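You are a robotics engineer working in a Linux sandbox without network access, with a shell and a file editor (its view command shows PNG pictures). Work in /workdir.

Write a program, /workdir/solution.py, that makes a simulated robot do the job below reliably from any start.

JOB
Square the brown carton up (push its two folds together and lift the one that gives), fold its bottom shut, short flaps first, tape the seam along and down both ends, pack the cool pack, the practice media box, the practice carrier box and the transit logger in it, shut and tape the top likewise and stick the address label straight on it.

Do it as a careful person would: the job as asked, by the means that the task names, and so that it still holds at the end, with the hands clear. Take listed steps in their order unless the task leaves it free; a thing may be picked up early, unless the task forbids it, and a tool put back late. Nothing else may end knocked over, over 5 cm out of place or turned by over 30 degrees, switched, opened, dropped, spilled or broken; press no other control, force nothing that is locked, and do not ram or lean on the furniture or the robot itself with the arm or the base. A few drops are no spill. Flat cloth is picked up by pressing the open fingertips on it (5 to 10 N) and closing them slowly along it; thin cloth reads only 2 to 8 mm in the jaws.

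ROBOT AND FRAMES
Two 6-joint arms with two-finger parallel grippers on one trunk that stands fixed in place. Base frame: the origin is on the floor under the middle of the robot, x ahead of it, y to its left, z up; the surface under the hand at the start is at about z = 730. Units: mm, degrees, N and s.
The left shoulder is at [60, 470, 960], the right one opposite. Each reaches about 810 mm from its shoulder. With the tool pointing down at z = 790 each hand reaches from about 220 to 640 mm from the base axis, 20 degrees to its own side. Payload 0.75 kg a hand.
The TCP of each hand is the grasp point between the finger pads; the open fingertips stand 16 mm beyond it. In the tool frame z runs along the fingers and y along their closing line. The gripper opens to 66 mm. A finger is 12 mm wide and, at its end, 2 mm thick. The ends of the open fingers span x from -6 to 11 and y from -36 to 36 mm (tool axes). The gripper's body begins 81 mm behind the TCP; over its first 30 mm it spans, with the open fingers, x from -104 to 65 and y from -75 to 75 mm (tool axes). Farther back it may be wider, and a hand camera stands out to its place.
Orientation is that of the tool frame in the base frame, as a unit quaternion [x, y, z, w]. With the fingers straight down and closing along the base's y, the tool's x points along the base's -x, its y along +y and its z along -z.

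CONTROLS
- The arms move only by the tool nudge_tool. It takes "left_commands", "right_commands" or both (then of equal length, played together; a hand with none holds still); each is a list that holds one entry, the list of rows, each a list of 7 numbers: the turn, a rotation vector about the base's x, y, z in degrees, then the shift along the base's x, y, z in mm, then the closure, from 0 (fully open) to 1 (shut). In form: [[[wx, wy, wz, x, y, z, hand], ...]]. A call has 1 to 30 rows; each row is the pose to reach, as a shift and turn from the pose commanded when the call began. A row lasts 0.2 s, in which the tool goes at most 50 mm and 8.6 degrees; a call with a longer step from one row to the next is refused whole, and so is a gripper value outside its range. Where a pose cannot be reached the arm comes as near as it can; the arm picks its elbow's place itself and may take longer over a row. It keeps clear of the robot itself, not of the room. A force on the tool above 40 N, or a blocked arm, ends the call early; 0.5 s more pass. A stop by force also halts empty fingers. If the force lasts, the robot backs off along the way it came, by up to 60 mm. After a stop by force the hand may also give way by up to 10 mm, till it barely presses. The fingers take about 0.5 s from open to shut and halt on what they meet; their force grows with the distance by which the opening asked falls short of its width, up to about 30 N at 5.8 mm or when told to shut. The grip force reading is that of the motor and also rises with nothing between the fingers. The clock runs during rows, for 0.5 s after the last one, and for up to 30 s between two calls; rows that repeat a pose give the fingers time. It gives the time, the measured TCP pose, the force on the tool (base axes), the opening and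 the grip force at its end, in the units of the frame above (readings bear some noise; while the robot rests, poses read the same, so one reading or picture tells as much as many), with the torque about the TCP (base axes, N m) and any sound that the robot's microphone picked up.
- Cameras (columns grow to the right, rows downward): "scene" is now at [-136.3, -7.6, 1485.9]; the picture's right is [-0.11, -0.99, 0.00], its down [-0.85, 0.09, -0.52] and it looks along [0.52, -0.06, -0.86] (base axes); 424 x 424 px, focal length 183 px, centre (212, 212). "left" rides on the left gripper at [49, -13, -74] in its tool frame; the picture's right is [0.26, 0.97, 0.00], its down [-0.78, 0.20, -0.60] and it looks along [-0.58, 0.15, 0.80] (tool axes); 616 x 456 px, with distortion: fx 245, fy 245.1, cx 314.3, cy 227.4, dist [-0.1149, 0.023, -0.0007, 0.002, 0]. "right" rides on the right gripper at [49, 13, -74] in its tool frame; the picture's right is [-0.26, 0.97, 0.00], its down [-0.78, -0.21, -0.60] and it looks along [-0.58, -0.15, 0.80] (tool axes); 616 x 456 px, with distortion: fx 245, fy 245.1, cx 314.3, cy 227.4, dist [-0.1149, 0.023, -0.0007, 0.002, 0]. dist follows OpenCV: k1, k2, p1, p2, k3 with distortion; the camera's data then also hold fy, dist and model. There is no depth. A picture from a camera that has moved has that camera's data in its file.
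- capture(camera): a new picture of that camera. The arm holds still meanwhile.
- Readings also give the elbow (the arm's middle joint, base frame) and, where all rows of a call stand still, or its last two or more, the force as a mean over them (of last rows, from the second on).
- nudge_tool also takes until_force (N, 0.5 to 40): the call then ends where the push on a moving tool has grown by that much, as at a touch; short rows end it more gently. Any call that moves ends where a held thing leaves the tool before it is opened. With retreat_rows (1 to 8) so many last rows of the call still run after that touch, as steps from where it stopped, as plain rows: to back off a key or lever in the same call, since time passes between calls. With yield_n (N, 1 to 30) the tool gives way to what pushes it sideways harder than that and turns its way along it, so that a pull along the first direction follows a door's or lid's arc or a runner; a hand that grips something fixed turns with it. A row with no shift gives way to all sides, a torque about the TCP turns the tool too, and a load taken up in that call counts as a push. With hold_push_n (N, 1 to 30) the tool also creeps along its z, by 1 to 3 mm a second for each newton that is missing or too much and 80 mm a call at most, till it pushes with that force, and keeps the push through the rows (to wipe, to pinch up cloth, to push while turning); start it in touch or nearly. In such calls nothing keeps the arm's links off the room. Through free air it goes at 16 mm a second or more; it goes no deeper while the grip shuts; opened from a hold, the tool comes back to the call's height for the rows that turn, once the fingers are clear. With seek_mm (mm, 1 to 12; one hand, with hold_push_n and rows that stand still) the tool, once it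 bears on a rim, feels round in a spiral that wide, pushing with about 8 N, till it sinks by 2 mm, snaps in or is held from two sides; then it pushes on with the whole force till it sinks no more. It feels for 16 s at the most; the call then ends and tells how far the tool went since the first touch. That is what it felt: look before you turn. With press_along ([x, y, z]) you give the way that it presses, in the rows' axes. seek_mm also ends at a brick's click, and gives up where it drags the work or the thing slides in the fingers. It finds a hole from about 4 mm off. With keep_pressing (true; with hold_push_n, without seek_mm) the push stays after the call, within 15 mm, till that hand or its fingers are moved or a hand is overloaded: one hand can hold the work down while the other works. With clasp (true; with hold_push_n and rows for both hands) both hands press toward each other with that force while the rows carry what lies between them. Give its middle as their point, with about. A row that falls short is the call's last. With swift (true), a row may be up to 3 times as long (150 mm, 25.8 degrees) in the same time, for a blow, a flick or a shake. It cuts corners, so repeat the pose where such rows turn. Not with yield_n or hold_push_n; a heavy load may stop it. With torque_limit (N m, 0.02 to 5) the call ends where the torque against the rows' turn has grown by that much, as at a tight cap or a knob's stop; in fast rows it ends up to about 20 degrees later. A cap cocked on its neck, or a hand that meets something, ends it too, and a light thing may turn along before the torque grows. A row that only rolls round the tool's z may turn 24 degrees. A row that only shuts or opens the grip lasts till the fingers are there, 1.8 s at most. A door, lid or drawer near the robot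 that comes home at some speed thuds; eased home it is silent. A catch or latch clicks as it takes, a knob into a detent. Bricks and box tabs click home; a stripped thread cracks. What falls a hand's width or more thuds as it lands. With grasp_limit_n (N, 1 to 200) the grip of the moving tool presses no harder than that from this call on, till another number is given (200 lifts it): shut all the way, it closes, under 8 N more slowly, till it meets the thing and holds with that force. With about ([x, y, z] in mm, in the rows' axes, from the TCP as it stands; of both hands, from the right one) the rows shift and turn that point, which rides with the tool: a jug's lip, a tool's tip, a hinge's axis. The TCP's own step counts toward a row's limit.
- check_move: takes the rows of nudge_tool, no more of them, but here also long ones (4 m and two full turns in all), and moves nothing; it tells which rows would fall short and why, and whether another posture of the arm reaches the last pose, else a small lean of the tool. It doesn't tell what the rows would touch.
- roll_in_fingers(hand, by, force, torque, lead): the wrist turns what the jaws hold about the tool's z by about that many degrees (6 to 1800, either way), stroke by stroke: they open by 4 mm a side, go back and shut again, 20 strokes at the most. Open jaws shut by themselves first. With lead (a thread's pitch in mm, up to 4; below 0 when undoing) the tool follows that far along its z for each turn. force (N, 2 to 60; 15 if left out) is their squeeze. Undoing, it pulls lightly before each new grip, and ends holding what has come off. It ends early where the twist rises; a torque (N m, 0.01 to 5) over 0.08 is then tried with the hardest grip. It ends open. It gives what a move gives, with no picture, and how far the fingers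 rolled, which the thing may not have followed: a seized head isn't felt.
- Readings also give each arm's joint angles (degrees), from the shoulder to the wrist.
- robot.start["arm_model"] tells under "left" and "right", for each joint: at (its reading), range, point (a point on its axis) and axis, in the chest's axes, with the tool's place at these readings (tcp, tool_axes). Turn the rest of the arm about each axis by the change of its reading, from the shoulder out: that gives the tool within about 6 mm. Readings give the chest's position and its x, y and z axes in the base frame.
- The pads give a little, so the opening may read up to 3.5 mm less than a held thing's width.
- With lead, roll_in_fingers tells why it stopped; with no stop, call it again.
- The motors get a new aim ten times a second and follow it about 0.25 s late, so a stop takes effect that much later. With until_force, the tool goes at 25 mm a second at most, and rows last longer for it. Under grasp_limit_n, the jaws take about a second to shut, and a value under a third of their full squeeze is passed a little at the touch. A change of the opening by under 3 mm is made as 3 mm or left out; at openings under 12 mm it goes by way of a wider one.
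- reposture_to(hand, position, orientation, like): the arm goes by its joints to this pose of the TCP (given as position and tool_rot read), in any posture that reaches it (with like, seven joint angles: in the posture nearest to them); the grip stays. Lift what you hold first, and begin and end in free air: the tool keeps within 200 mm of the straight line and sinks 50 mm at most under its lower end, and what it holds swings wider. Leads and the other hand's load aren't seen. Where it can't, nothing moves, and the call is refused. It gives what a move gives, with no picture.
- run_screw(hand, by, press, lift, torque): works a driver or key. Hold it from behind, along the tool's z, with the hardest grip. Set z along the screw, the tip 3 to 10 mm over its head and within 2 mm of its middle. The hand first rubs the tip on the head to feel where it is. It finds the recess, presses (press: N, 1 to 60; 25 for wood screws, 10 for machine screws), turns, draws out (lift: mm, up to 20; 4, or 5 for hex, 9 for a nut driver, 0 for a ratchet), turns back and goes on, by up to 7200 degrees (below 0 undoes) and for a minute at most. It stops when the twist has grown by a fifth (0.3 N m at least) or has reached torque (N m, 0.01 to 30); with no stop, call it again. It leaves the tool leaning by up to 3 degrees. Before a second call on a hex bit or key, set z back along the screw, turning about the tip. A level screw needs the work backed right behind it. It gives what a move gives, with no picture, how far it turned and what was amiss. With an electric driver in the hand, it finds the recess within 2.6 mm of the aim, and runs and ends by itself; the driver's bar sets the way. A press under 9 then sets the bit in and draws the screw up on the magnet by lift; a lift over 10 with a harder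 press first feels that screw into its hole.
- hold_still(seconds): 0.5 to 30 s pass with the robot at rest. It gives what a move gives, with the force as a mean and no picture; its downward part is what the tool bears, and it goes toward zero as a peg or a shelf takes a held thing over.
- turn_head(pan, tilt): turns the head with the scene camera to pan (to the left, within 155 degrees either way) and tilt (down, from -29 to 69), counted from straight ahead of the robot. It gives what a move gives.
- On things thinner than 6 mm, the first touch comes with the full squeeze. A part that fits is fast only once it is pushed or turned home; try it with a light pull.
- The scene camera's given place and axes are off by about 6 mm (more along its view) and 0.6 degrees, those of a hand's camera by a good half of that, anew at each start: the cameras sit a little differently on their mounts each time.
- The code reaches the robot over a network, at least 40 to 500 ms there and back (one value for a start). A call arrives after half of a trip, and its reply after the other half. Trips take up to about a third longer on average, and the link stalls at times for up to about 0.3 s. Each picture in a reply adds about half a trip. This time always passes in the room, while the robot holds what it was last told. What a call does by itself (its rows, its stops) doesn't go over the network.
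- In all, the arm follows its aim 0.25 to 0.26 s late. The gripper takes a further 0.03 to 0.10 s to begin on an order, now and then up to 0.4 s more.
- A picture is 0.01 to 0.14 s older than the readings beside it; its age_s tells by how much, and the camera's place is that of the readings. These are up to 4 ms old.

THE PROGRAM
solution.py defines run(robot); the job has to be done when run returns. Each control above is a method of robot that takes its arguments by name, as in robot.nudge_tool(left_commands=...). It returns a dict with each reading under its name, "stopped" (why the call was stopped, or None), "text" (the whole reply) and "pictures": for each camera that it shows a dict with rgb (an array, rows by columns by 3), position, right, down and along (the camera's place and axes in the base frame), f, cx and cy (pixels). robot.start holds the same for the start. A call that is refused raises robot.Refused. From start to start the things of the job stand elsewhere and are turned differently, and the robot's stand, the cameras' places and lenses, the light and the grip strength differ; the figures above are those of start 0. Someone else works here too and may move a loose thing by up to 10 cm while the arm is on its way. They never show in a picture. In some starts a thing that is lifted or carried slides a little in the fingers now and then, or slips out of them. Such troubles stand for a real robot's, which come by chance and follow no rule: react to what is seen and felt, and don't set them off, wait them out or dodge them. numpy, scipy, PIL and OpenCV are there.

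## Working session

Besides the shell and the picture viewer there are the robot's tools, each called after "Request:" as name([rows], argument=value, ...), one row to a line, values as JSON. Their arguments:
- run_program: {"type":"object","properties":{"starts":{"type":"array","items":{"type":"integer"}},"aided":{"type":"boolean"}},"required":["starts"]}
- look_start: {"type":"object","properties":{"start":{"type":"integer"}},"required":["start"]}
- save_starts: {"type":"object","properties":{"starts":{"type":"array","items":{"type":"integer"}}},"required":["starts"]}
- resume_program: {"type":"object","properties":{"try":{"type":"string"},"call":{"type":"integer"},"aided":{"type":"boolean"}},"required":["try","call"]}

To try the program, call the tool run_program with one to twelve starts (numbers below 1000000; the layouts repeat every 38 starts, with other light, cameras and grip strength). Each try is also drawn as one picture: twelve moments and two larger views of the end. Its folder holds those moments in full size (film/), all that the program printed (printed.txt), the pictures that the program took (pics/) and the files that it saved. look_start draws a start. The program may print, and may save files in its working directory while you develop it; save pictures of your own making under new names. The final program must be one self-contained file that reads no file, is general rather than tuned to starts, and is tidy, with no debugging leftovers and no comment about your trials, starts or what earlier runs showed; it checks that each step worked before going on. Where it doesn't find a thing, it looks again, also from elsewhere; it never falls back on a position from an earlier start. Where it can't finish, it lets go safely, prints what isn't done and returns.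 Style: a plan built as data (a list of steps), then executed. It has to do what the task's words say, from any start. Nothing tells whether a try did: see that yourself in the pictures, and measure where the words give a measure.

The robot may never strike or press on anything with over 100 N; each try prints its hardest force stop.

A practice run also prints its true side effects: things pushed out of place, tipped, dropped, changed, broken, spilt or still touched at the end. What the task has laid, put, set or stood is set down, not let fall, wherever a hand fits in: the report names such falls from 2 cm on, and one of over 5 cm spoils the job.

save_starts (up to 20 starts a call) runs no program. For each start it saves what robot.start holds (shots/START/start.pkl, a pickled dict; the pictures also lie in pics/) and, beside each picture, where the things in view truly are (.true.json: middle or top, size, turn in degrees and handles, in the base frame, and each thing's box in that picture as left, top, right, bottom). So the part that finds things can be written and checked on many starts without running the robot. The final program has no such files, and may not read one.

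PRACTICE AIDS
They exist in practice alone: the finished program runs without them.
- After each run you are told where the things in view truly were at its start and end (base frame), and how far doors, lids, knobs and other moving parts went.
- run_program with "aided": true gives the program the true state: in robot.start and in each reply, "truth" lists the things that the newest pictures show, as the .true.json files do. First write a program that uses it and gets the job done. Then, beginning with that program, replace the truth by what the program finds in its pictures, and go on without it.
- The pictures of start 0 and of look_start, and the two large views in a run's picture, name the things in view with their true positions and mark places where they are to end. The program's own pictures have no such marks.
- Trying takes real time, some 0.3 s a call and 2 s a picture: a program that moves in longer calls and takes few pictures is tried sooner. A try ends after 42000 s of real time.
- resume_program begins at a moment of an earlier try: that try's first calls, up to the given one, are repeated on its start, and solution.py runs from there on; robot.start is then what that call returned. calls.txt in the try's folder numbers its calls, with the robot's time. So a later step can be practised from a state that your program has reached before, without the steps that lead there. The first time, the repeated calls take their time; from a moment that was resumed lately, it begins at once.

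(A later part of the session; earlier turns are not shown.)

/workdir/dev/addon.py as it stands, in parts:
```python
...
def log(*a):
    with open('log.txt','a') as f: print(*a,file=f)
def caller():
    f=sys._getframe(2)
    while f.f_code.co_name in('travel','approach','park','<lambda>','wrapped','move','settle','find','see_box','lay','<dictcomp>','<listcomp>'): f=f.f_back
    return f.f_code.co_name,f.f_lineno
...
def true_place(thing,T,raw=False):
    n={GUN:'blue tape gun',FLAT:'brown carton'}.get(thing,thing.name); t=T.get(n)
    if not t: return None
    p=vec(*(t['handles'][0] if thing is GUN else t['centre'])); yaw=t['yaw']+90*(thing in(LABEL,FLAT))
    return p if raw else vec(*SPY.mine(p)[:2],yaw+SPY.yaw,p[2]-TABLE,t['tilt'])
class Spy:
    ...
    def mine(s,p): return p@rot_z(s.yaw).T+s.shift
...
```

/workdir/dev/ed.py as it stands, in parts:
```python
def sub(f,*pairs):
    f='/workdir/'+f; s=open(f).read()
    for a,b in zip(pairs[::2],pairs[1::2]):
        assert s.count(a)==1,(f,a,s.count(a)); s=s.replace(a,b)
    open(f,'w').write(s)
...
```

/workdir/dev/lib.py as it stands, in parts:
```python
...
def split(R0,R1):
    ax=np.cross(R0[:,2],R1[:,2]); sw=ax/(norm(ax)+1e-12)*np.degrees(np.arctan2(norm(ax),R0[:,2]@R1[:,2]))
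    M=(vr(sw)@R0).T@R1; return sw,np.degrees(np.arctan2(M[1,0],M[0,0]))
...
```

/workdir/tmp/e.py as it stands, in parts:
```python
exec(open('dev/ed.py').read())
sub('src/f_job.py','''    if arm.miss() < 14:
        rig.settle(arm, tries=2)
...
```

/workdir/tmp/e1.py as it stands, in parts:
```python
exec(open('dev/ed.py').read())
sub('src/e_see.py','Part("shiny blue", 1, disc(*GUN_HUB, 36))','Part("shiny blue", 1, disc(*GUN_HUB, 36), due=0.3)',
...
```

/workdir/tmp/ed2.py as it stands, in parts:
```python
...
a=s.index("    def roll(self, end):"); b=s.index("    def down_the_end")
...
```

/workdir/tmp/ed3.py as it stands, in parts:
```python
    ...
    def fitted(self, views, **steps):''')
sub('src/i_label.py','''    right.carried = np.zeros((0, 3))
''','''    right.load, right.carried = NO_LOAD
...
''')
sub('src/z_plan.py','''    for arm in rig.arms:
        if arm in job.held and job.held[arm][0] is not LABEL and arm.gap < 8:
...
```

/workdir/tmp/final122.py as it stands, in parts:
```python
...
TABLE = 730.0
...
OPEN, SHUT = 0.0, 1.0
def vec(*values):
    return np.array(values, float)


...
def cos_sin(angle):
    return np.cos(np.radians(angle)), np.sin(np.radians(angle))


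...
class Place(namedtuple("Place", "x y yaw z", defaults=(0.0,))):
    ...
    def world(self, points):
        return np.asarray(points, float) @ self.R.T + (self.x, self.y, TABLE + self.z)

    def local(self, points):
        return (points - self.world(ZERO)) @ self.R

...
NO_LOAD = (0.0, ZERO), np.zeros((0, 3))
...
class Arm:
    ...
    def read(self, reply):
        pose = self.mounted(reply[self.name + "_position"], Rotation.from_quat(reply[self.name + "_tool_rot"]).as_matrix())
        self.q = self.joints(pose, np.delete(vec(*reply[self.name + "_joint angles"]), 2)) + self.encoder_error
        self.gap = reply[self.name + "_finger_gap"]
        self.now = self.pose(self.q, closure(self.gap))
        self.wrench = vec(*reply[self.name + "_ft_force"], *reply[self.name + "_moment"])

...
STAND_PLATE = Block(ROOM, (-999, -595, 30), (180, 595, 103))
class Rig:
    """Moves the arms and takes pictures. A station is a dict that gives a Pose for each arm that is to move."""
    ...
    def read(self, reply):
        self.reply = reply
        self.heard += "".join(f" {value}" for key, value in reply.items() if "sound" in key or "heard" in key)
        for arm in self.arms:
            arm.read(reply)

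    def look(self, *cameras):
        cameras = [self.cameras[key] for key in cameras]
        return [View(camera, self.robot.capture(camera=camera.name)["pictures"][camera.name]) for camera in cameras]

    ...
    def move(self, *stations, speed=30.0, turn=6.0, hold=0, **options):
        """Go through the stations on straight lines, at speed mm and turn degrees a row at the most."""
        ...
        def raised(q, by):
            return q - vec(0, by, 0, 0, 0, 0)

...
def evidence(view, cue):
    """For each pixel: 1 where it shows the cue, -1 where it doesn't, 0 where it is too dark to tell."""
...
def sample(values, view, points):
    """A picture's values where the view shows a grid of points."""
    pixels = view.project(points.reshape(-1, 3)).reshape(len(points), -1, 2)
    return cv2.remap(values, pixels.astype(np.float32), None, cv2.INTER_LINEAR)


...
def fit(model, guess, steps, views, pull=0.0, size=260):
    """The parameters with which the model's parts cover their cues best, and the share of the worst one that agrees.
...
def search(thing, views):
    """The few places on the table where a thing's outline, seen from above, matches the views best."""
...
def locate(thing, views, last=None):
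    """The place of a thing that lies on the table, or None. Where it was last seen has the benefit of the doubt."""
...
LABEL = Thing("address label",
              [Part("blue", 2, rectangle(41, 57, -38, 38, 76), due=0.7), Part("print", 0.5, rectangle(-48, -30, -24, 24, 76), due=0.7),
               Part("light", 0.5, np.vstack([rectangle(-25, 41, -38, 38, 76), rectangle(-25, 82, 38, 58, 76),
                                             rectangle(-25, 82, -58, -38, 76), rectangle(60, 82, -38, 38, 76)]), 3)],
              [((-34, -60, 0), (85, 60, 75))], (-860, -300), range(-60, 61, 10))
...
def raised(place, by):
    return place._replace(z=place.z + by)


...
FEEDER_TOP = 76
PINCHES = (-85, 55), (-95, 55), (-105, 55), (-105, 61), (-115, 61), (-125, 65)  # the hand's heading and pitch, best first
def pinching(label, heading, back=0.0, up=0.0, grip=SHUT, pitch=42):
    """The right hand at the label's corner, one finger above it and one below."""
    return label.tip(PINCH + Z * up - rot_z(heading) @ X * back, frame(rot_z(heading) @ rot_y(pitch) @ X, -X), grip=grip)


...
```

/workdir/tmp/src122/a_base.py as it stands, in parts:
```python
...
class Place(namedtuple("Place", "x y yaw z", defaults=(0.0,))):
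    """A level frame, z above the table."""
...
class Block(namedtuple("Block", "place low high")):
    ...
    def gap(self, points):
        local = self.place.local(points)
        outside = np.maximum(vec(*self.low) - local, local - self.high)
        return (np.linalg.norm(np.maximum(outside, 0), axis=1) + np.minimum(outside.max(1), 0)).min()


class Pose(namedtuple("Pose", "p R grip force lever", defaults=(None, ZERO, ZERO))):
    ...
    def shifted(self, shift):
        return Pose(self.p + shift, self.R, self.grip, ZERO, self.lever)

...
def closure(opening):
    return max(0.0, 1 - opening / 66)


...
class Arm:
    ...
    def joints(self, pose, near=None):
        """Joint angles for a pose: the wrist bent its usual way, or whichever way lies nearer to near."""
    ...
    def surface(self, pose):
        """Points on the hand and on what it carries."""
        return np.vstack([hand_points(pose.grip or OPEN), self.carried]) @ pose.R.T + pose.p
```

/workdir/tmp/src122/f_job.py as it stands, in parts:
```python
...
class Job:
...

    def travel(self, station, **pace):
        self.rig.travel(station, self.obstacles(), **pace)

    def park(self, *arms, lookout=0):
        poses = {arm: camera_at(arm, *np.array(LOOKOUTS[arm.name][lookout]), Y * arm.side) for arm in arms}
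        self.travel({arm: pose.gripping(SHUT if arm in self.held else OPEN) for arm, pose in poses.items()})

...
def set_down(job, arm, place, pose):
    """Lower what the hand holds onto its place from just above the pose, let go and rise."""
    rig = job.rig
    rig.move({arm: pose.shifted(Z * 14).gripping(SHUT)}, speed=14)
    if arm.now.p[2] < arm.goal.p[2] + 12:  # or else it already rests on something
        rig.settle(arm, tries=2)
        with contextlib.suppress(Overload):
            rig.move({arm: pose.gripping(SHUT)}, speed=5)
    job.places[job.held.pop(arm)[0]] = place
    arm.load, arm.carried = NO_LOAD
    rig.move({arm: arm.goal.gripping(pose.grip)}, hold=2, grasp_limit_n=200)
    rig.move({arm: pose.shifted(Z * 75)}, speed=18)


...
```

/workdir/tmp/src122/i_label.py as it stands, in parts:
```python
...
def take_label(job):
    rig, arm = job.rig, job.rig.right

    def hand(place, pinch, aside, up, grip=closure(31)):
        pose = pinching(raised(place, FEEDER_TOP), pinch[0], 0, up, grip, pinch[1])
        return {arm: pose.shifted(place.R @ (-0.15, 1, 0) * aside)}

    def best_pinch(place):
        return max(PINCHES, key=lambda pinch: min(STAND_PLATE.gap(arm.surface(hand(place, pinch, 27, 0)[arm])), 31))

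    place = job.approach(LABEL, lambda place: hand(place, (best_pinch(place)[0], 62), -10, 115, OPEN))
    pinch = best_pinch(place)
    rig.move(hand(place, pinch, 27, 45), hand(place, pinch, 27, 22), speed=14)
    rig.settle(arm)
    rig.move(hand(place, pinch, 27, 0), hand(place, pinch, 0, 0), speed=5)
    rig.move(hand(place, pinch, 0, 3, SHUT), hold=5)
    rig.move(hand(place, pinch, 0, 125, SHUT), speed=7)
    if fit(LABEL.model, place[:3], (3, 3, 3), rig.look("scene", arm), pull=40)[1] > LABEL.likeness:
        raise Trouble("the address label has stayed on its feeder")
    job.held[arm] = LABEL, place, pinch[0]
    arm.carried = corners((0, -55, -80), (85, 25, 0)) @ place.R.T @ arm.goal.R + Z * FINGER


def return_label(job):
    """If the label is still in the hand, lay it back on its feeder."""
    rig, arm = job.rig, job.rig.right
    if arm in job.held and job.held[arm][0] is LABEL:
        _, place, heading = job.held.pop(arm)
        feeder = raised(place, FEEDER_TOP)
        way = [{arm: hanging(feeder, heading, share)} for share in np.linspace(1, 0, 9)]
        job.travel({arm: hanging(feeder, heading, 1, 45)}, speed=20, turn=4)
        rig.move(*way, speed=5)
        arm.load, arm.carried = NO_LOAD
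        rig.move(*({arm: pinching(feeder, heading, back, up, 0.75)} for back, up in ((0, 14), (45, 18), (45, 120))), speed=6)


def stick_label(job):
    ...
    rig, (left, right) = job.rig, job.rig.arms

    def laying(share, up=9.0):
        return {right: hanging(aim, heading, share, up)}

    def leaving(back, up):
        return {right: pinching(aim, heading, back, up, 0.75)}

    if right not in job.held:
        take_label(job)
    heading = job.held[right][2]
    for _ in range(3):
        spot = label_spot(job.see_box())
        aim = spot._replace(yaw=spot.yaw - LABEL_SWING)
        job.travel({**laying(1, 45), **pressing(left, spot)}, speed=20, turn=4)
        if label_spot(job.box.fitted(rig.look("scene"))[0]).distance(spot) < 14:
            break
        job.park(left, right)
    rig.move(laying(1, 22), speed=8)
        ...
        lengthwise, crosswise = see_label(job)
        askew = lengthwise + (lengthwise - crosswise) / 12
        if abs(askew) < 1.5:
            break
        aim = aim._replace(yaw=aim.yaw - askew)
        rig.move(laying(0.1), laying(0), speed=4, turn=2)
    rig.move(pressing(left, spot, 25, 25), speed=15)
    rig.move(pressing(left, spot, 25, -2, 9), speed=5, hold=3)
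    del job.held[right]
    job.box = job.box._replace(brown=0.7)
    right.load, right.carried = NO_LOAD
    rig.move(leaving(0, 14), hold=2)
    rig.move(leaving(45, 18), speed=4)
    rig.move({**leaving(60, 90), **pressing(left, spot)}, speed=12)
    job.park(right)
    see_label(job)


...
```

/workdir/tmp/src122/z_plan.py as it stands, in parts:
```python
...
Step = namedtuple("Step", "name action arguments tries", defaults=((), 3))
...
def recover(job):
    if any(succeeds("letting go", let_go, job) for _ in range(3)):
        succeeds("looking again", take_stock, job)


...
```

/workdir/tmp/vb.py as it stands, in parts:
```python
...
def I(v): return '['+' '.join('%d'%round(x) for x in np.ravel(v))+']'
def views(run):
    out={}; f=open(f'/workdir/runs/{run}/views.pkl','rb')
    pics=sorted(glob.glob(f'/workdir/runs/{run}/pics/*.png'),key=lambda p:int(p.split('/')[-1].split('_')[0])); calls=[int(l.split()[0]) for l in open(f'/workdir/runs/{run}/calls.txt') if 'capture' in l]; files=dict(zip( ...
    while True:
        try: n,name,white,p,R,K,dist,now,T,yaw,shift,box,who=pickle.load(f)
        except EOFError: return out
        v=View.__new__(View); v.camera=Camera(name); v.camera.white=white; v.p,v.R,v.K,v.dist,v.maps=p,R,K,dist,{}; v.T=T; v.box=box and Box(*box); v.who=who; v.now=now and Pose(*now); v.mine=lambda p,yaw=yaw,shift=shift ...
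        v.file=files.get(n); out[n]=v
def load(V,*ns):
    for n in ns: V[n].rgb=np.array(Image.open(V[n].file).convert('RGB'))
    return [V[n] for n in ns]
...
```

View /workdir/tmp/m.png

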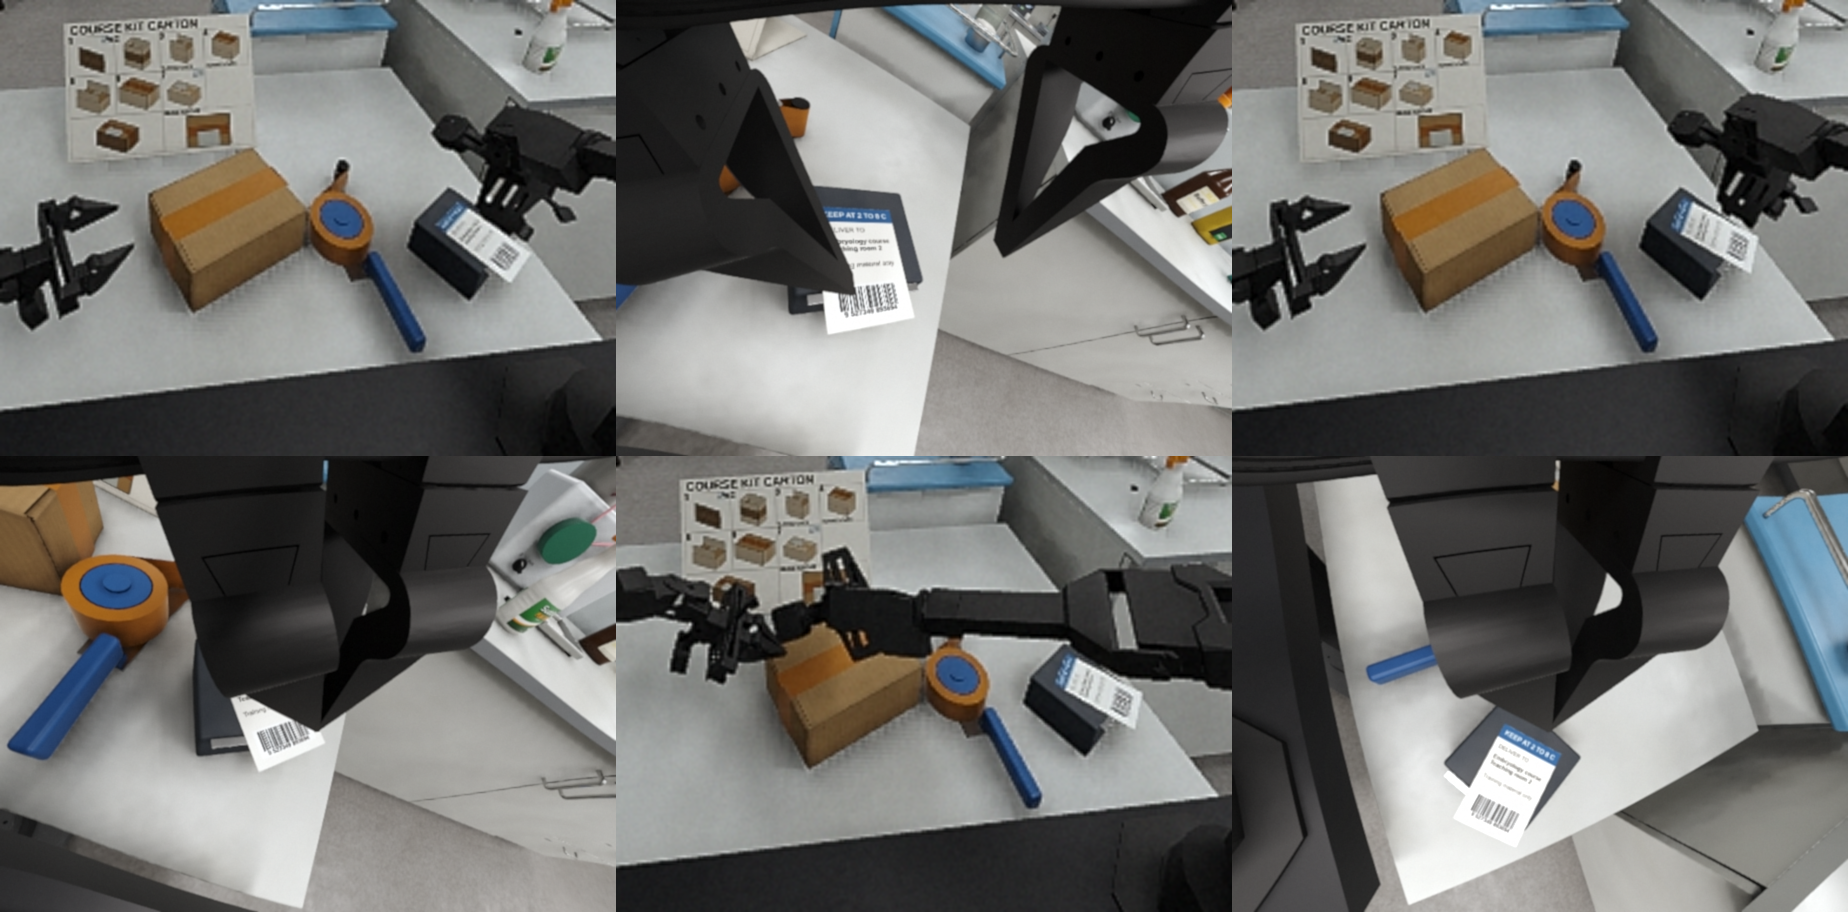

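```bash
cd /workdir && cat dev/addon.py; cat src/mk.py; grep -n "take_label" runs/121_start228/log.txt runs/121_start229/log.txt | cut -c1-200
```

```text
# ======== DEV ADD-ON
import pickle,time,sys,base64,zlib
np.set_printoptions(precision=1,suppress=True,linewidth=220,legacy='1.21')
def I(v): return '['+' '.join('%d'%round(x) for x in np.ravel(v))+']'
def log(*a):
    with open('log.txt','a') as f: print(*a,file=f)
def caller():
    f=sys._getframe(2)
    while f.f_code.co_name in('travel','approach','park','<lambda>','wrapped','move','settle','find','see_box','lay','<dictcomp>','<listcomp>'): f=f.f_back
    return f.f_code.co_name,f.f_lineno
def true_box(T):
    th=[180-t['now'] if 'back' in n else t['now'] for n,t in T.items() if n.endswith('wall')]; th=th[0] if th else 90
    c,s=cos_sin(th); M={'front':vec(0,75*c,-75*s-1.75),'back':vec(0,-75*c,75*s+1.75),'left':vec(0,110+1.75*s,1.75*c),'right':vec(0,-110-1.75*s,-1.75*c)}; A=[];B=[]
    for n,t in T.items():
        w=n.split()
        if n=='brown carton': A.append(M['front']); B.append(t['centre'])
        elif w[-1]=='wall': A.append(M[w[2]]); B.append(t['centre'])
        elif w[-1]=='flap': A.append(M[w[2]]+X*(1 if w[3]=='top' else -1)*(50.75 if w[2] in('front','back') else 47)); B.append(t['pivot'])
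    if len(A)<3: return '?'
    A=np.array(A);B=SPY.mine(np.array(B,float)); R=Rotation.align_vectors(B-B.mean(0),A-A.mean(0))[0].as_matrix(); O=B.mean(0)-R@A.mean(0)-Z*TABLE
    fl=' '.join(''.join(w[0] for w in n.split()[2:4])+'%d'%t['now'] for n,t in sorted(T.items(),key=lambda a:a[0].split()[::-1]) if 'flap' in n and abs(t['now'])>2.5)
    yaw=bearing(-R[0,1],R[1,1]); u=rot_z(-yaw)@R[:,0]
    return f"T{I((*O[:2],yaw,O[2]))} p{bearing(-u[2],u[0]):.0f} r{R[2,1]*57.3:.0f} s{th-90:.0f} {fl}"
def true_place(thing,T,raw=False):
    n={GUN:'blue tape gun',FLAT:'brown carton'}.get(thing,thing.name); t=T.get(n)
    if not t: return None
    p=vec(*(t['handles'][0] if thing is GUN else t['centre'])); yaw=t['yaw']+90*(thing in(LABEL,FLAT))
    return p if raw else vec(*SPY.mine(p)[:2],yaw+SPY.yaw,p[2]-TABLE,t['tilt'])
class Spy:
    def __init__(s,robot): s.r=robot; s.start=robot.start; s.Refused=robot.Refused; s.n=0; s.T={}; s.all={}; s.yaw=0; s.shift=ZERO; s.clock=0
    def mine(s,p): return p@rot_z(s.yaw).T+s.shift
    def __getattr__(s,name):
        def call(**k):
            s.n+=1; o=getattr(s.r,name)(**k)
            if name=='capture': s.T.update({t['name']:t for t in o.get('truth',[])}); s.all.update(s.T)
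            else: s.T={}; s.clock=o.get('clock',0)
            if o.get('stopped'): log('  STOP',s.n,o['stopped'][:400])
            for l in o['text'].splitlines():
                if 'short' in l: log('  SHORT',s.n,l[:10],l[50:170])
            return o
        return call
def note(rig,kind):
    fn,line=caller(); job=JOB; F=job.box.rim if job.box and not job.box.pitch and fn not in('pick','take_gun') else job.places.get(FLAT,ROOM) if fn in('buckle','slide_flat') else ROOM
    heard=rig.heard[HEARD[0]:] if len(rig.heard)>=HEARD[0] else rig.heard; HEARD[0]=len(rig.heard); n=SPY.n; extra=''
    if fn in WATCH and kind=='m':
        SPY.capture(camera='scene'); extra=true_box(SPY.T)
        for a,h in job.held.items():
            t=true_place(h[0],SPY.T); extra+=' held'+I(t) if t is not None else ''
            if h[0] is GUN and t is not None:
                t=SPY.T['blue tape gun']; o,c=(SPY.mine(vec(*p)) for p in (t['handles'][0],t['centre'])); G=a.now.R@GUN_HOLD.T; w=np.degrees(np.cross(unit((93,17.5,0)),unit((c-o)@G)))
                extra='R'+I(job.box.lid.local(c+G@rotation(w)@vec(141,-50.5,0)))+'w'+I(w[1:])+' '+extra
    if GUNS and job.held.get(rig.right,[0])[0] is GUN and job.box: extra='roller'+I(GUNS[-1].roller())+' '+extra
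    log(n,'%.0f'%SPY.clock,kind,f'{fn}:{line}',*[a.name[0]+I(F.local(a.now.tip))+'e'+I((a.now.tip-a.goal.tip)@F.R)+('g%.0f'%a.gap if a.gap<64 else '')+('F'+I(a.wrench[:3]) if norm(a.wrench[:3])>22 else '')+('b'+I(a.bias*10) if abs(a.bias[1:3]).max()>.6 else '') for a in rig.arms],heard.strip(),extra)
def wrap(cls,name,after):
    f=getattr(cls,name)
    def wrapped(s,*a,**k):
        r=f(s,*a,**k); after(s,r,*a); return r
    setattr(cls,name,wrapped)
HEARD=[0]; GUNS=[]; JOB=SPY=None
wrap(Rig,'move',lambda s,r,*a:note(s,'m')); wrap(Rig,'travel',lambda s,r,*a:note(s,'t')); wrap(Rig,'settle',lambda s,r,*a:note(s,'s'))
wrap(Job,'find',lambda s,r,t,*a:log('  find',t.name,I(r[:3]),*['T'+I(p) for p in [true_place(t,SPY.T)] if p is not None]))
wrap(Box,'fitted',lambda s,r,*a:log('  box',I(r[0][:4]),'s%.0f'%r[0].shear,I(r[0][6:10]),'%.2f'%r[1],true_box(SPY.T)))
wrap(HeldGun,'__init__',lambda s,r,*a:GUNS.append(s))
def gun_truth(s,r,*a):
    t=SPY.T.get('blue tape gun'); out=''
    if t:
        o,c=(GUN_HOLD@s.arm.now.R.T@(SPY.mine(vec(*p))-s.arm.now.p) for p in (t['handles'][0],t['centre'])); w=np.degrees(np.cross(unit((93,17.5,0)),unit(c-o))); out='T'+I((*(o+rotation(w)@vec(46,0,0)),*w[1:]))
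    log('  gun',vec(*r),I(GUN_HOLD@s.in_tool(GUN_ROLLER,r)-GUN_ROLLER+GUN_GRIP),out)
wrap(HeldGun,'seen_slip',gun_truth)
_lab=see_label
def see_label(job):
    g=label_spot(job.box)
    try: r=_lab(job); log('  label',r); return r
    finally: t=true_place(LABEL,SPY.T); t is None or log('   true',I(g.local(vec(*t[:2],t[3]+TABLE))),'%.1f'%(t[2]-g.yaw),t[4])
_bare=bare_spots
def bare_spots(*a): r=_bare(*a); log('  bare',r); return r
def keep(rig,views,*a):
    with open('views.pkl','ab') as f:
        for k,v in enumerate(views): pickle.dump((SPY.n-len(views)+1+k,v.camera.name,v.camera.white,v.p,v.R,v.K,v.dist,v.camera.arm and tuple(v.camera.arm.now),dict(SPY.T),SPY.yaw,SPY.shift,JOB.box and tuple(JOB.box),caller()),f)
wrap(Rig,'look',keep)
THINGS={t.name:t for t in (*ITEMS.values(),GUN,LABEL,FLAT)}
def flat(o):
    if isinstance(o,Thing): return ('thing',o.name)
    if isinstance(o,Arm): return ('arm',o.name)
    if isinstance(o,dict): return ('dict',[(flat(k),flat(v)) for k,v in o.items()])
    if isinstance(o,(tuple,list,set)): return (type(o).__name__,[flat(x) for x in o])
    return ('raw',o)
def grow(o):
    k,v=o
    if k=='raw': return v
    if k=='thing': return THINGS[v]
    if k=='arm': return getattr(JOB.rig,v)
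    if k=='dict': return {grow(a):grow(b) for a,b in v}
    v=[grow(x) for x in v]; return {'tuple':tuple,'list':list,'set':set}[k](v) if k in('tuple','list','set') else globals()[k](*v)
def holders(): return [JOB,*JOB.rig.arms,*JOB.rig.cameras.values()]
def run(robot):
    global JOB,SPY
    SPY=Spy(robot); JOB=job=Job(SPY); t0=time.time(); first=0
    if STATE:
        name,SPY.n,SPY.yaw,SPY.shift,state=pickle.loads(zlib.decompress(base64.b64decode(STATE))); first=[s.name for s in PLAN].index(FIRST or name)
        for h,d in zip(holders(),state): vars(h).update(grow(d))
    for i,step in list(enumerate(PLAN+[Step('end',None)]))[first:]:
        if i>first:
            job.rig.read(SPY.hold_still(seconds=.5))
            pickle.dump((step.name,SPY.n,SPY.yaw,SPY.shift,[flat({k:v for k,v in vars(h).items() if k not in('rig','gun')}) for h in holders()]),open(f'ck{i}.pkl','wb'))
        log('==',i,step.name,'call',SPY.n,'clock %.0f'%SPY.clock,time.strftime('%T'))
        if i>LAST or not step.action: break
        def action(*a):
            try: return step.action(*a)
            except Trouble as t: log('!!',t); raise
            except Exception: import traceback; log('!!',traceback.format_exc()); raise
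        if not perform(job,step._replace(action=action,tries=min(step.tries,TRIES))): print('GAVE UP at',i); break
        if i==0 and SPY.all:
            P=[(true_place(t,SPY.all,1),p) for t,p in job.places.items()]; A=np.array([a[:2] for a,p in P if a is not None]); B=np.array([p[:2] for a,p in P if a is not None]); a,b=A-A.mean(0),B-B.mean(0)
            SPY.yaw=bearing((a[:,0]*b[:,1]-a[:,1]*b[:,0]).sum(),(a*b).sum()); SPY.shift=vec(*B.mean(0),0)-rot_z(SPY.yaw)@vec(*A.mean(0),0)
            log('frame',SPY.yaw,SPY.shift,*[t.name[-11:]+I(p[:3])+I(p[:2]-true_place(t,SPY.all)[:2]) for t,p in job.places.items() if true_place(t,SPY.all) is not None])
"""mk.py final | mk.py dev [LAST=n] [TRIES=n] [WATCH=a,b] [CK=runs/NNN_startS/ckI.pkl] [FIRST=name] [EXTRA=file]"""
import sys,glob,base64,zlib,pickle
s=''.join(open(f).read() for f in sorted(glob.glob('/workdir/src/[a-z]_*.py')))
if sys.argv[1]=='dev':
    o=dict(a.split('=') for a in sys.argv[2:]); st=None
    if 'CK' in o: raw=open(o['CK'],'rb').read(); st=base64.b64encode(zlib.compress(raw)); print('resume',pickle.loads(raw)[:2])
    s+=open('/workdir/dev/addon.py').read()+f"LAST={o.get('LAST',99)}; TRIES={o.get('TRIES',9)}; WATCH={o.get('WATCH','').split(',')}; FIRST={o.get('FIRST')!r}; STATE={st!r}\n"
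    if 'EXTRA' in o: s+=open(o['EXTRA']).read()
compile(s,'s','exec'); open('/workdir/solution.py','w').write(s)
runs/121_start228/log.txt:644:818 1401 t take_label:2056 l[-6 185 54]e[-1 3 -3] r[-243 -355 87]e[0 -1 -1]  
runs/121_start228/log.txt:646:821 1404 m take_label:2058 l[-6 185 54]e[-1 3 -3] r[-258 -319 -8]e[-1 0 -3]g31  
runs/121_start228/log.txt:647:822 1405 s take_label:2059 l[-6 185 54]e[-1 3 -3] r[-257 -319 -4]e[0 1 1]g31b[0 -7 1 2 4 -4]  
runs/121_start228/log.txt:648:823 1408 m take_label:2060 l[-6 185 54]e[-1 3 -3] r[-249 -345 -28]e[0 0 -1]g31b[0 -7 1 2 4 -4]  
runs/121_start228/log.txt:649:824 1411 m take_label:2061 l[-6 185 54]e[-1 3 -3] r[-252 -351 -20]e[-4 -5 4]g0b[0 -7 1 2 4 -4]  
runs/121_start228/log.txt:650:825 1415 m take_label:2062 l[-6 185 54]e[-1 3 -3] r[-251 -344 100]e[-2 1 2]g0b[0 -7 1 2 4 -4]  
runs/121_start229/log.txt:685:843 1392 t take_label:2056 l[-2 185 55]e[0 0 -2] r[-251 -336 87]e[0 0 -1]  
runs/121_start229/log.txt:687:846 1396 m take_label:2058 l[-2 185 55]e[0 0 -2] r[-249 -298 -7]e[-1 1 -2]g31  
runs/121_start229/log.txt:688:847 1397 s take_label:2059 l[-2 185 55]e[0 0 -2] r[-249 -300 -6]e[-1 0 -1]g31  
runs/121_start229/log.txt:689:848 1400 m take_label:2060 l[-2 185 55]e[0 0 -2] r[-251 -328 -26]e[0 -1 1]g31  
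runs/121_start229/log.txt:690:849 1402 m take_label:2061 l[-2 185 55]e[0 0 -2] r[-252 -330 -22]e[-1 -3 3]g0  
runs/121_start229/log.txt:691:850 1406 m take_label:2062 l[-2 185 55]e[0 0 -2] r[-254 -327 98]e[-3 0 0]g0  
```

```bash
cd /workdir && cat > tmp/l1.py <<'E'
exec(open('/workdir/tmp/vb.py').read())
rows=[]
for run in ['121_start228','121_start229','121_start231','121_start233']:
    V=views(run); ns=[n for n in V if 'take_label' in str(V[n].who)]
    vs=load(V,*ns[-2:])
    rows.append(np.hstack([cv2.resize(vs[0].rgb[230:424,130:392],(616,456),interpolation=cv2.INTER_CUBIC),vs[1].rgb[::-1,::-1]]))
im=np.vstack([np.hstack(rows[:2]),np.hstack(rows[2:])])
Image.fromarray(cv2.resize(im,None,fx=0.7,fy=0.7,interpolation=cv2.INTER_AREA)).save('tmp/m.png')
E
python3 tmp/l1.py
```

```text
(no output)
```

View /workdir/tmp/m.png

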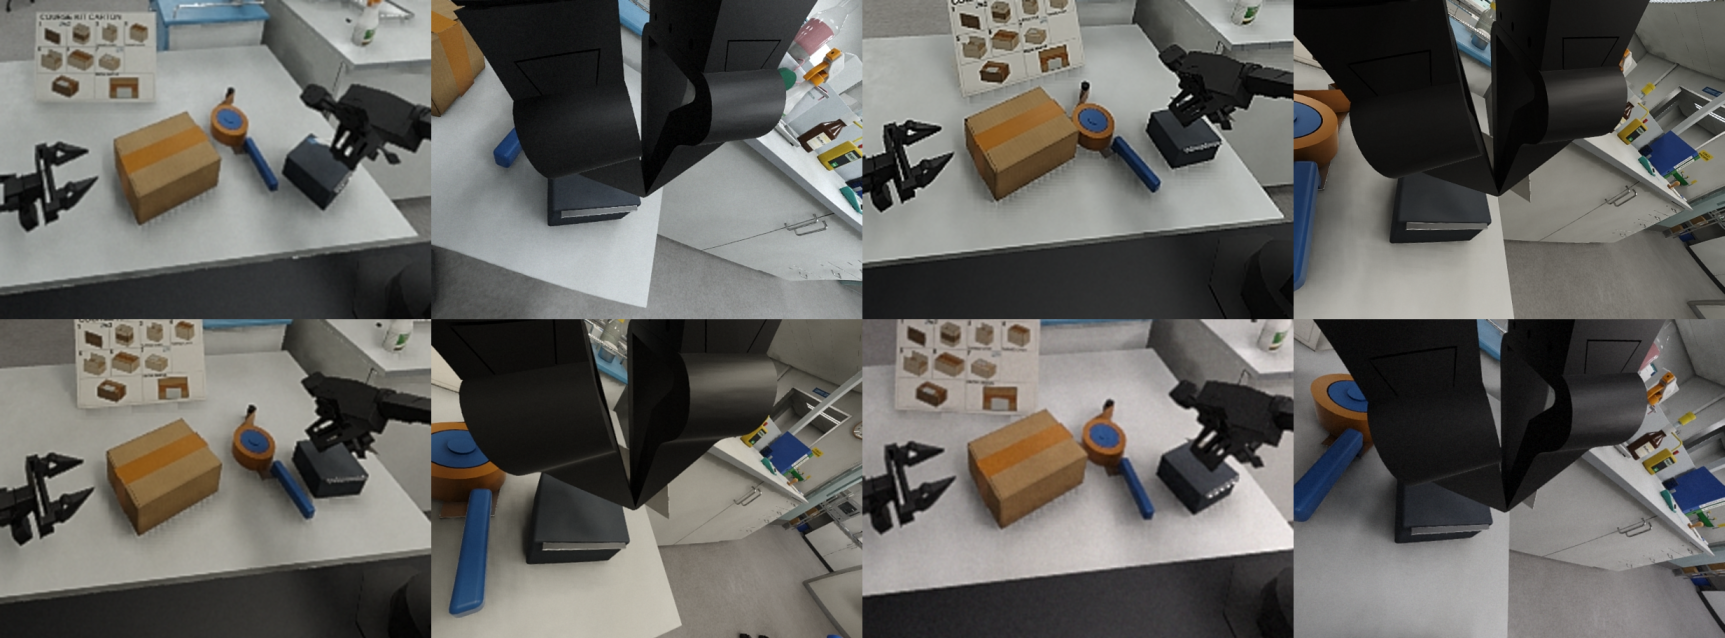

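```bash
cd /workdir && cat > tmp/l2.py <<'E'
exec(open('/workdir/tmp/vb.py').read())
import re,os
L={20:(337,-530,30),21:(441,-488,-3),22:(344,-499,-28),23:(359,-508,1),24:(431,-587,13),25:(473,-538,-6),26:(268,-515,-17),27:(301,-574,-2)}
for f in glob.glob('/workdir/runs/1[01][0-9]_*/log.txt')+glob.glob('/workdir/runs/121_*/log.txt'):
    m=re.search(r'dress label\[(-?\d+) (-?\d+) (-?\d+)\]',open(f).read())
    if m: L[int(f.split('start')[1].split('/')[0])%38]=tuple(map(int,m.groups()))
st=pickle.load(open(glob.glob('/workdir/shots/*/start.pkl')[0],'rb'))
class R: start=st
rig=Rig(R); arm=rig.right
def hand(place, pinch, aside, up, grip=closure(31)):
    pose = pinching(raised(place, FEEDER_TOP), pinch[0], 0, up, grip, pinch[1])
    return {arm: pose.shifted(place.R @ (-0.15, 1, 0) * aside)}
for k,v in sorted(L.items()):
    place=Place(*v); g=[STAND_PLATE.gap(arm.surface(hand(place, p, 27, 0)[arm])) for p in PINCHES]
    p=max(PINCHES,key=lambda p:min(g[PINCHES.index(p)],31))
    print(k,v,p,I(g),I(arm.joints(hand(place,p,0,0)[arm])))
E
python3 tmp/l2.py; sed -n '/^def hand_points/,/^class Arm/p' src/a_base.py; grep -n "STAND_PLATE =" src/*.py
```

```text
0 (352, -518, 28) (-105, 55) [17 25 34 41 49 61] [18 6 148 -55 44 39]
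1 (374, -534, 6) (-85, 55) [64 73 83 85 94 103] [17 9 142 -52 46 53]
2 (417, -612, -12) (-85, 55) [143 153 164 161 170 173] [2 19 125 -46 52 47]
3 (371, -537, 0) (-85, 55) [72 82 92 93 102 110] [17 11 140 -48 49 55]
4 (388, -632, 32) (-85, 55) [44 52 61 65 74 85] [-19 5 150 -105 19 48]
5 (338, -515, 19) (-105, 55) [21 29 38 44 52 63] [21 7 146 -47 49 43]
6 (286, -543, -6) (-105, 55) [23 29 37 42 46 46] [17 7 146 -33 55 52]
7 (382, -542, -1) (-85, 55) [85 94 105 105 114 121] [16 12 137 -47 50 53]
8 (274, -508, -18) (-95, 55) [27 37 44 43 43 43] [27 9 143 -26 59 65]
9 (425, -578, -23) (-85, 55) [170 181 191 186 194 194] [8 24 116 -36 62 53]
10 (309, -578, 4) (-105, 55) [23 29 37 43 51 59] [8 6 148 -46 49 44]
11 (382, -485, 0) (-85, 55) [83 92 103 103 112 119] [26 14 133 -41 55 56]
12 (350, -575, -2) (-85, 55) [56 67 77 78 88 95] [10 8 145 -52 46 55]
13 (330, -483, 0) (-85, 55) [36 46 56 59 68 77] [32 9 143 -39 53 62]
14 (423, -644, 35) (-85, 55) [71 80 90 94 102 112] [-21 9 143 -102 16 40]
15 (371, -537, 0) (-85, 55) [72 82 92 93 102 110] [17 11 140 -48 49 55]
16 (331, -582, 0) (-85, 55) [36 46 57 60 69 78] [9 5 150 -56 44 56]
17 (360, -604, 3) (-85, 55) [56 66 76 78 87 96] [2 7 146 -61 41 51]
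18 (403, -488, -9) (-85, 55) [123 133 143 142 151 156] [24 19 124 -36 60 57]
19 (342, -568, 0) (-85, 55) [46 56 66 68 78 86] [12 6 147 -53 45 56]
20 (337, -530, 30) (-115, 61) [8 11 19 29 36 49] [10 2 149 -46 42 22]
21 (441, -488, -3) (-85, 55) [147 156 166 165 174 180] [22 22 120 -39 59 51]
22 (344, -499, -28) (-85, 55) [106 117 124 122 123 123] [23 18 126 -26 65 68]
23 (359, -508, 1) (-85, 55) [59 69 79 81 90 98] [24 10 140 -44 51 58]
24 (431, -587, 13) (-85, 55) [107 115 125 126 135 143] [2 13 136 -62 39 41]
25 (473, -538, -6) (-85, 55) [185 195 205 203 212 217] [13 25 114 -41 58 45]
26 (268, -515, -17) (-95, 55) [24 32 37 36 36 36] [26 8 145 -27 58 65]
27 (301, -574, -2) (-105, 55) [23 31 40 45 53 58] [9 7 146 -41 52 47]
def hand_points(grip):
    """Points on the hand's surface, in tool axes."""
    half = 33 * (1 - grip)
    sections = [(FINGER, -6, 11, 2.5), (-2, -12, 15, 8), (-20, -17, 20, 14), (-38, -23, 24, 19), (-58, -28, 28, 26)]
    fingers = [(x, side * (half + y), z) for z, back, front, thick in sections
               for x in (back, 2, front) for y in (0, thick) for side in (1, -1)]
    return np.vstack([fingers, HAND_BODY])


class Arm:
src/d_rig.py:7:STAND_PLATE = Block(ROOM, (-999, -595, 30), (180, 595, 103))
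```

```bash
cd /workdir && sed -n '/    def play/,/    def route/p' src/d_rig.py
```

```text
    def play(self, track, **options):
        """Send a track (for each row, each arm's aim and closure) to the robot."""
        while track:
            origin = {arm: arm.pose(arm.aim) for arm in track[0]}
            last, rows, sent = dict(origin), {arm: [] for arm in origin}, []
            while track and len(sent) < 30:
                poses = {arm: arm.pose(*order) for arm, order in track[0].items()}
                if any(norm(pose.p - last[arm].p) > 49 or norm(turn_of(pose.R @ last[arm].R.T)) > 8.4
                       for arm, pose in poses.items()):
                    track.insert(0, {arm: ((arm.aim + aim) / 2, grip) for arm, (aim, grip) in track[0].items()})
                    continue
                for arm, pose in poses.items():
                    row = (*turn_of(pose.R @ origin[arm].R.T), *(pose.p - origin[arm].p), pose.grip)
                    rows[arm].append([float(value) for value in row])
                    arm.aim = track[0][arm][0]
                last = poses
                sent.append(track.pop(0))
            self.read(self.robot.nudge_tool(**{arm.name + "_commands": [rows[arm]] for arm in rows}, **options))
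            stopped = self.reply["stopped"] or ""
            if stopped or "short by" in self.reply["text"]:
                self.read(self.robot.hold_still(seconds=0.5))
                for arm in self.arms:
                    arm.find_aim()
                losers = [arm for arm in self.arms if len(arm.carried) and f"{arm.name} hand): the held thing left" in stopped]
                for arm in losers:
                    arm.load, arm.carried = NO_LOAD
                done = np.argmin([sum(norm(aim - arm.aim) for arm, (aim, _) in row.items()) for row in sent])
                lack = max(norm(arm.pose(aim).p - arm.pose(arm.aim).p) for arm, (aim, _) in sent[done].items())
                if "the held thing left" in stopped and not losers:
                    track = sent[done:] + track
                elif lack < 15 and not stopped:
                    track = sent[done + 1:] + track
                else:
                    for arm in self.arms:
                        arm.start_afresh(arm.goal.grip)
                    kind = Overload if "force" in stopped and not losers else Trouble
                    raise kind(stopped.split(";")[0].split(" (the")[0] or "a pose was out of reach")

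    def move(self, *stations, speed=30.0, turn=6.0, hold=0, **options):
        """Go through the stations on straight lines, at speed mm and turn degrees a row at the most."""
        arms = [arm for arm in self.arms if any(arm in station for station in stations)]
        track = []
        for station in stations:
            legs = {arm: (arm.goal, station.get(arm, arm.goal)) for arm in arms}
            turns = {arm: turn_of(b.R @ a.R.T) for arm, (a, b) in legs.items()}
            rows = max(max(norm(b.p - a.p + 1.2 * (b.force - a.force)) / speed, norm(turns[arm]) / turn)
                       for arm, (a, b) in legs.items())
            for share in np.linspace(0, 1, int(rows + 0.999) + 1 + (rows < 0.001))[1:]:
                track.append({})
                for arm, (a, b) in legs.items():
                    pose = Pose(a.p + (b.p - a.p) * share, rotation(turns[arm] * share) @ a.R,
                                a.grip if b.grip is None else b.grip, a.force + (b.force - a.force) * share,
                                b.lever if b.force.any() else a.lever)
                    track[-1][arm] = arm.command(arm.joints(pose, arm.goal_q), pose)
        self.play(track + track[-1:] * hold, **options)

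    def settle(self, *arms, within=2.0, tries=3):
        """Take up what the soft joints have left of the last move. For hands in free air only."""
        for _ in range(tries):
            row = {}
            for arm in arms:
                if arm.miss() > within:
                    miss = np.clip(arm.goal_q - arm.q, -2, 2)
                    miss *= abs(miss) > 0.07
                    arm.bias = np.clip(arm.bias + miss, -2, 2)
                    arm.slack = np.where(miss * arm.slack < 0, 0.6 * np.sign(miss), arm.slack)
                    row[arm] = arm.command(arm.goal_q, arm.goal)
            if not row:
                return
            self.play([row])

    def ease(self, arm):
        """Stop pressing, and stay put."""
        arm.start_afresh(arm.goal.grip)
        arm.slack = np.zeros(6)
        self.move({arm: arm.goal})

    def bear_down(self, arm):
        """Press harder till the hand is as low as it should be. Gives what it still lacks."""
        for _ in range(3):
            lack = arm.now.p[2] - arm.goal.p[2]
            if lack > 3.5:
                self.move({arm: arm.goal._replace(force=arm.goal.force - Z * min(0.5 * lack, 2.5))})
        return arm.now.p[2] - arm.goal.p[2]

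    def route(self, arm, end, obstacles):
```

```bash
cd /workdir && cat > tmp/e2.py <<'E'
exec(open('dev/ed.py').read())
sub('src/i_label.py','''        return {arm: pose.shifted(place.R @ (-0.15, 1, 0) * aside)}
''','''        swing = 28 * (1 - grip) * min(cos_sin(pinch[0])[0], 0)  # keeps the lower finger off the feeder
        return {arm: pose.shifted(place.R @ (swing - 0.15 * aside, aside, 0))}
''',
'''    rig.move(hand(place, pinch, 0, 3, SHUT), hold=5)
''','''    rig.move(hand(place, pinch, 0, 1.5, closure(16)), hand(place, pinch, 0, 3, SHUT), hold=5)
''',
'''    if fit(LABEL.model, place[:3], (3, 3, 3), rig.look("scene", arm), pull=40)[1] > LABEL.likeness:
''','''    top = place.world([[(x, y, FEEDER_TOP) for x in range(-20, 31, 3)] for y in range(-42, 43, 3)])
    if np.mean([sample(evidence(view, "light"), view, top) > 0 for view in rig.look("scene", arm)]) > 0.2:
''',
'''    if right not in job.held:
        take_label(job)
''','''    if right in job.held and locate(LABEL, rig.look("scene", right), job.places[LABEL]):
        job.release(right)
    if right not in job.held:
        take_label(job)
''',
'''        _, place, heading = job.held.pop(arm)
''','''        _, place, heading = job.held[arm]
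''',
'''        arm.load, arm.carried = NO_LOAD
''','''        job.release(arm)
''',
'''    del job.held[right]
    job.box = job.box._replace(brown=0.7)
    right.load, right.carried = NO_LOAD
''','''    job.release(right)
    job.box = job.box._replace(brown=0.7)
''')
sub('src/f_job.py','''    def travel(self, station, **pace):''','''    def release(self, arm):
        """Note that a hand is empty again. Gives what it held."""
        arm.load, arm.carried = NO_LOAD
        return self.held.pop(arm)[0]

    def travel(self, station, **pace):''',
'''    job.places[job.held.pop(arm)[0]] = place
    arm.load, arm.carried = NO_LOAD
''','''    job.places[job.release(arm)] = place
''')
sub('src/z_plan.py','''            arm.load, arm.carried = NO_LOAD
            del job.held[arm]
''','''            job.release(arm)
''')
E
python3 tmp/e2.py
cat > dev/x_pick.py <<'E'
import inspect as _i
def lab_state(job,tag):
    job.rig.look('scene',job.rig.right); t=true_place(LABEL,SPY.T); F=HOME[0]; a=job.rig.right; f=SPY.T.get('label feeder')
    log('   L',tag,'tip',I(F.local(a.now.tip)),'e',I((a.now.tip-a.goal.tip)@F.R),*([] if t is None else ['lab',I(F.local(vec(*t[:2],t[3]+TABLE))),'yaw %.0f tilt %.0f'%(t[2]-F.yaw,t[4])]),*([] if not f else ['feeder',I(F.local(SPY.mine(vec(*f['centre'])))[:2])]))
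HOME=[]
_note=note
def note(rig,kind):
    if kind=='m' and caller()[0]=='take_label': lab_state(JOB,SPY.n)
_cs=cos_sin
def trial(job,pinches,old=False):
    global PINCHES,cos_sin
    keep_=PINCHES
    if not HOME:
        t=true_place(LABEL,SPY.all); HOME.append(Place(*t[:3],76))
    if pinches: PINCHES=pinches
    if old: cos_sin=lambda a:(0,0) if sys._getframe(1).f_code.co_name=='hand' else _cs(a)
    try:
        take_label(job); log('  taken',job.held[job.rig.right][2])
        return_label(job); lab_state(job,'returned')
    except Trouble as t: log('!!',t); recover(job)
    finally: PINCHES=keep_; cos_sin=_cs
    job.park(job.rig.right)
def first(job):
    p=job.places[LABEL]
    if p.yaw>25 and abs(p.x-337)<9 and abs(p.y+530)<9:
        trial(job,None,abs(job.rig.robot.start['pictures']['scene']['f']-F20)<0.01)
    else: trial(job,[(-115,61)] if p.yaw>10 else [(-125,65)] if p.x<295 else None)
PLAN=[PLAN[0],Step('a',first),Step('b',trial,(None,))]
E
python3 - <<'E'
import json,glob
f=sorted(glob.glob('/workdir/runs/122_start20/pics/*scene*.json'))[0]; d=json.load(open(f)); print(f,d.get('f'))
open('/workdir/dev/x_pick.py','a').write('F20=%r\n'%d['f'])
E
python3 src/mk.py dev TRIES=1 EXTRA=dev/x_pick.py
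```

```text
/workdir/runs/122_start20/pics/000_scene.json 190.1
```

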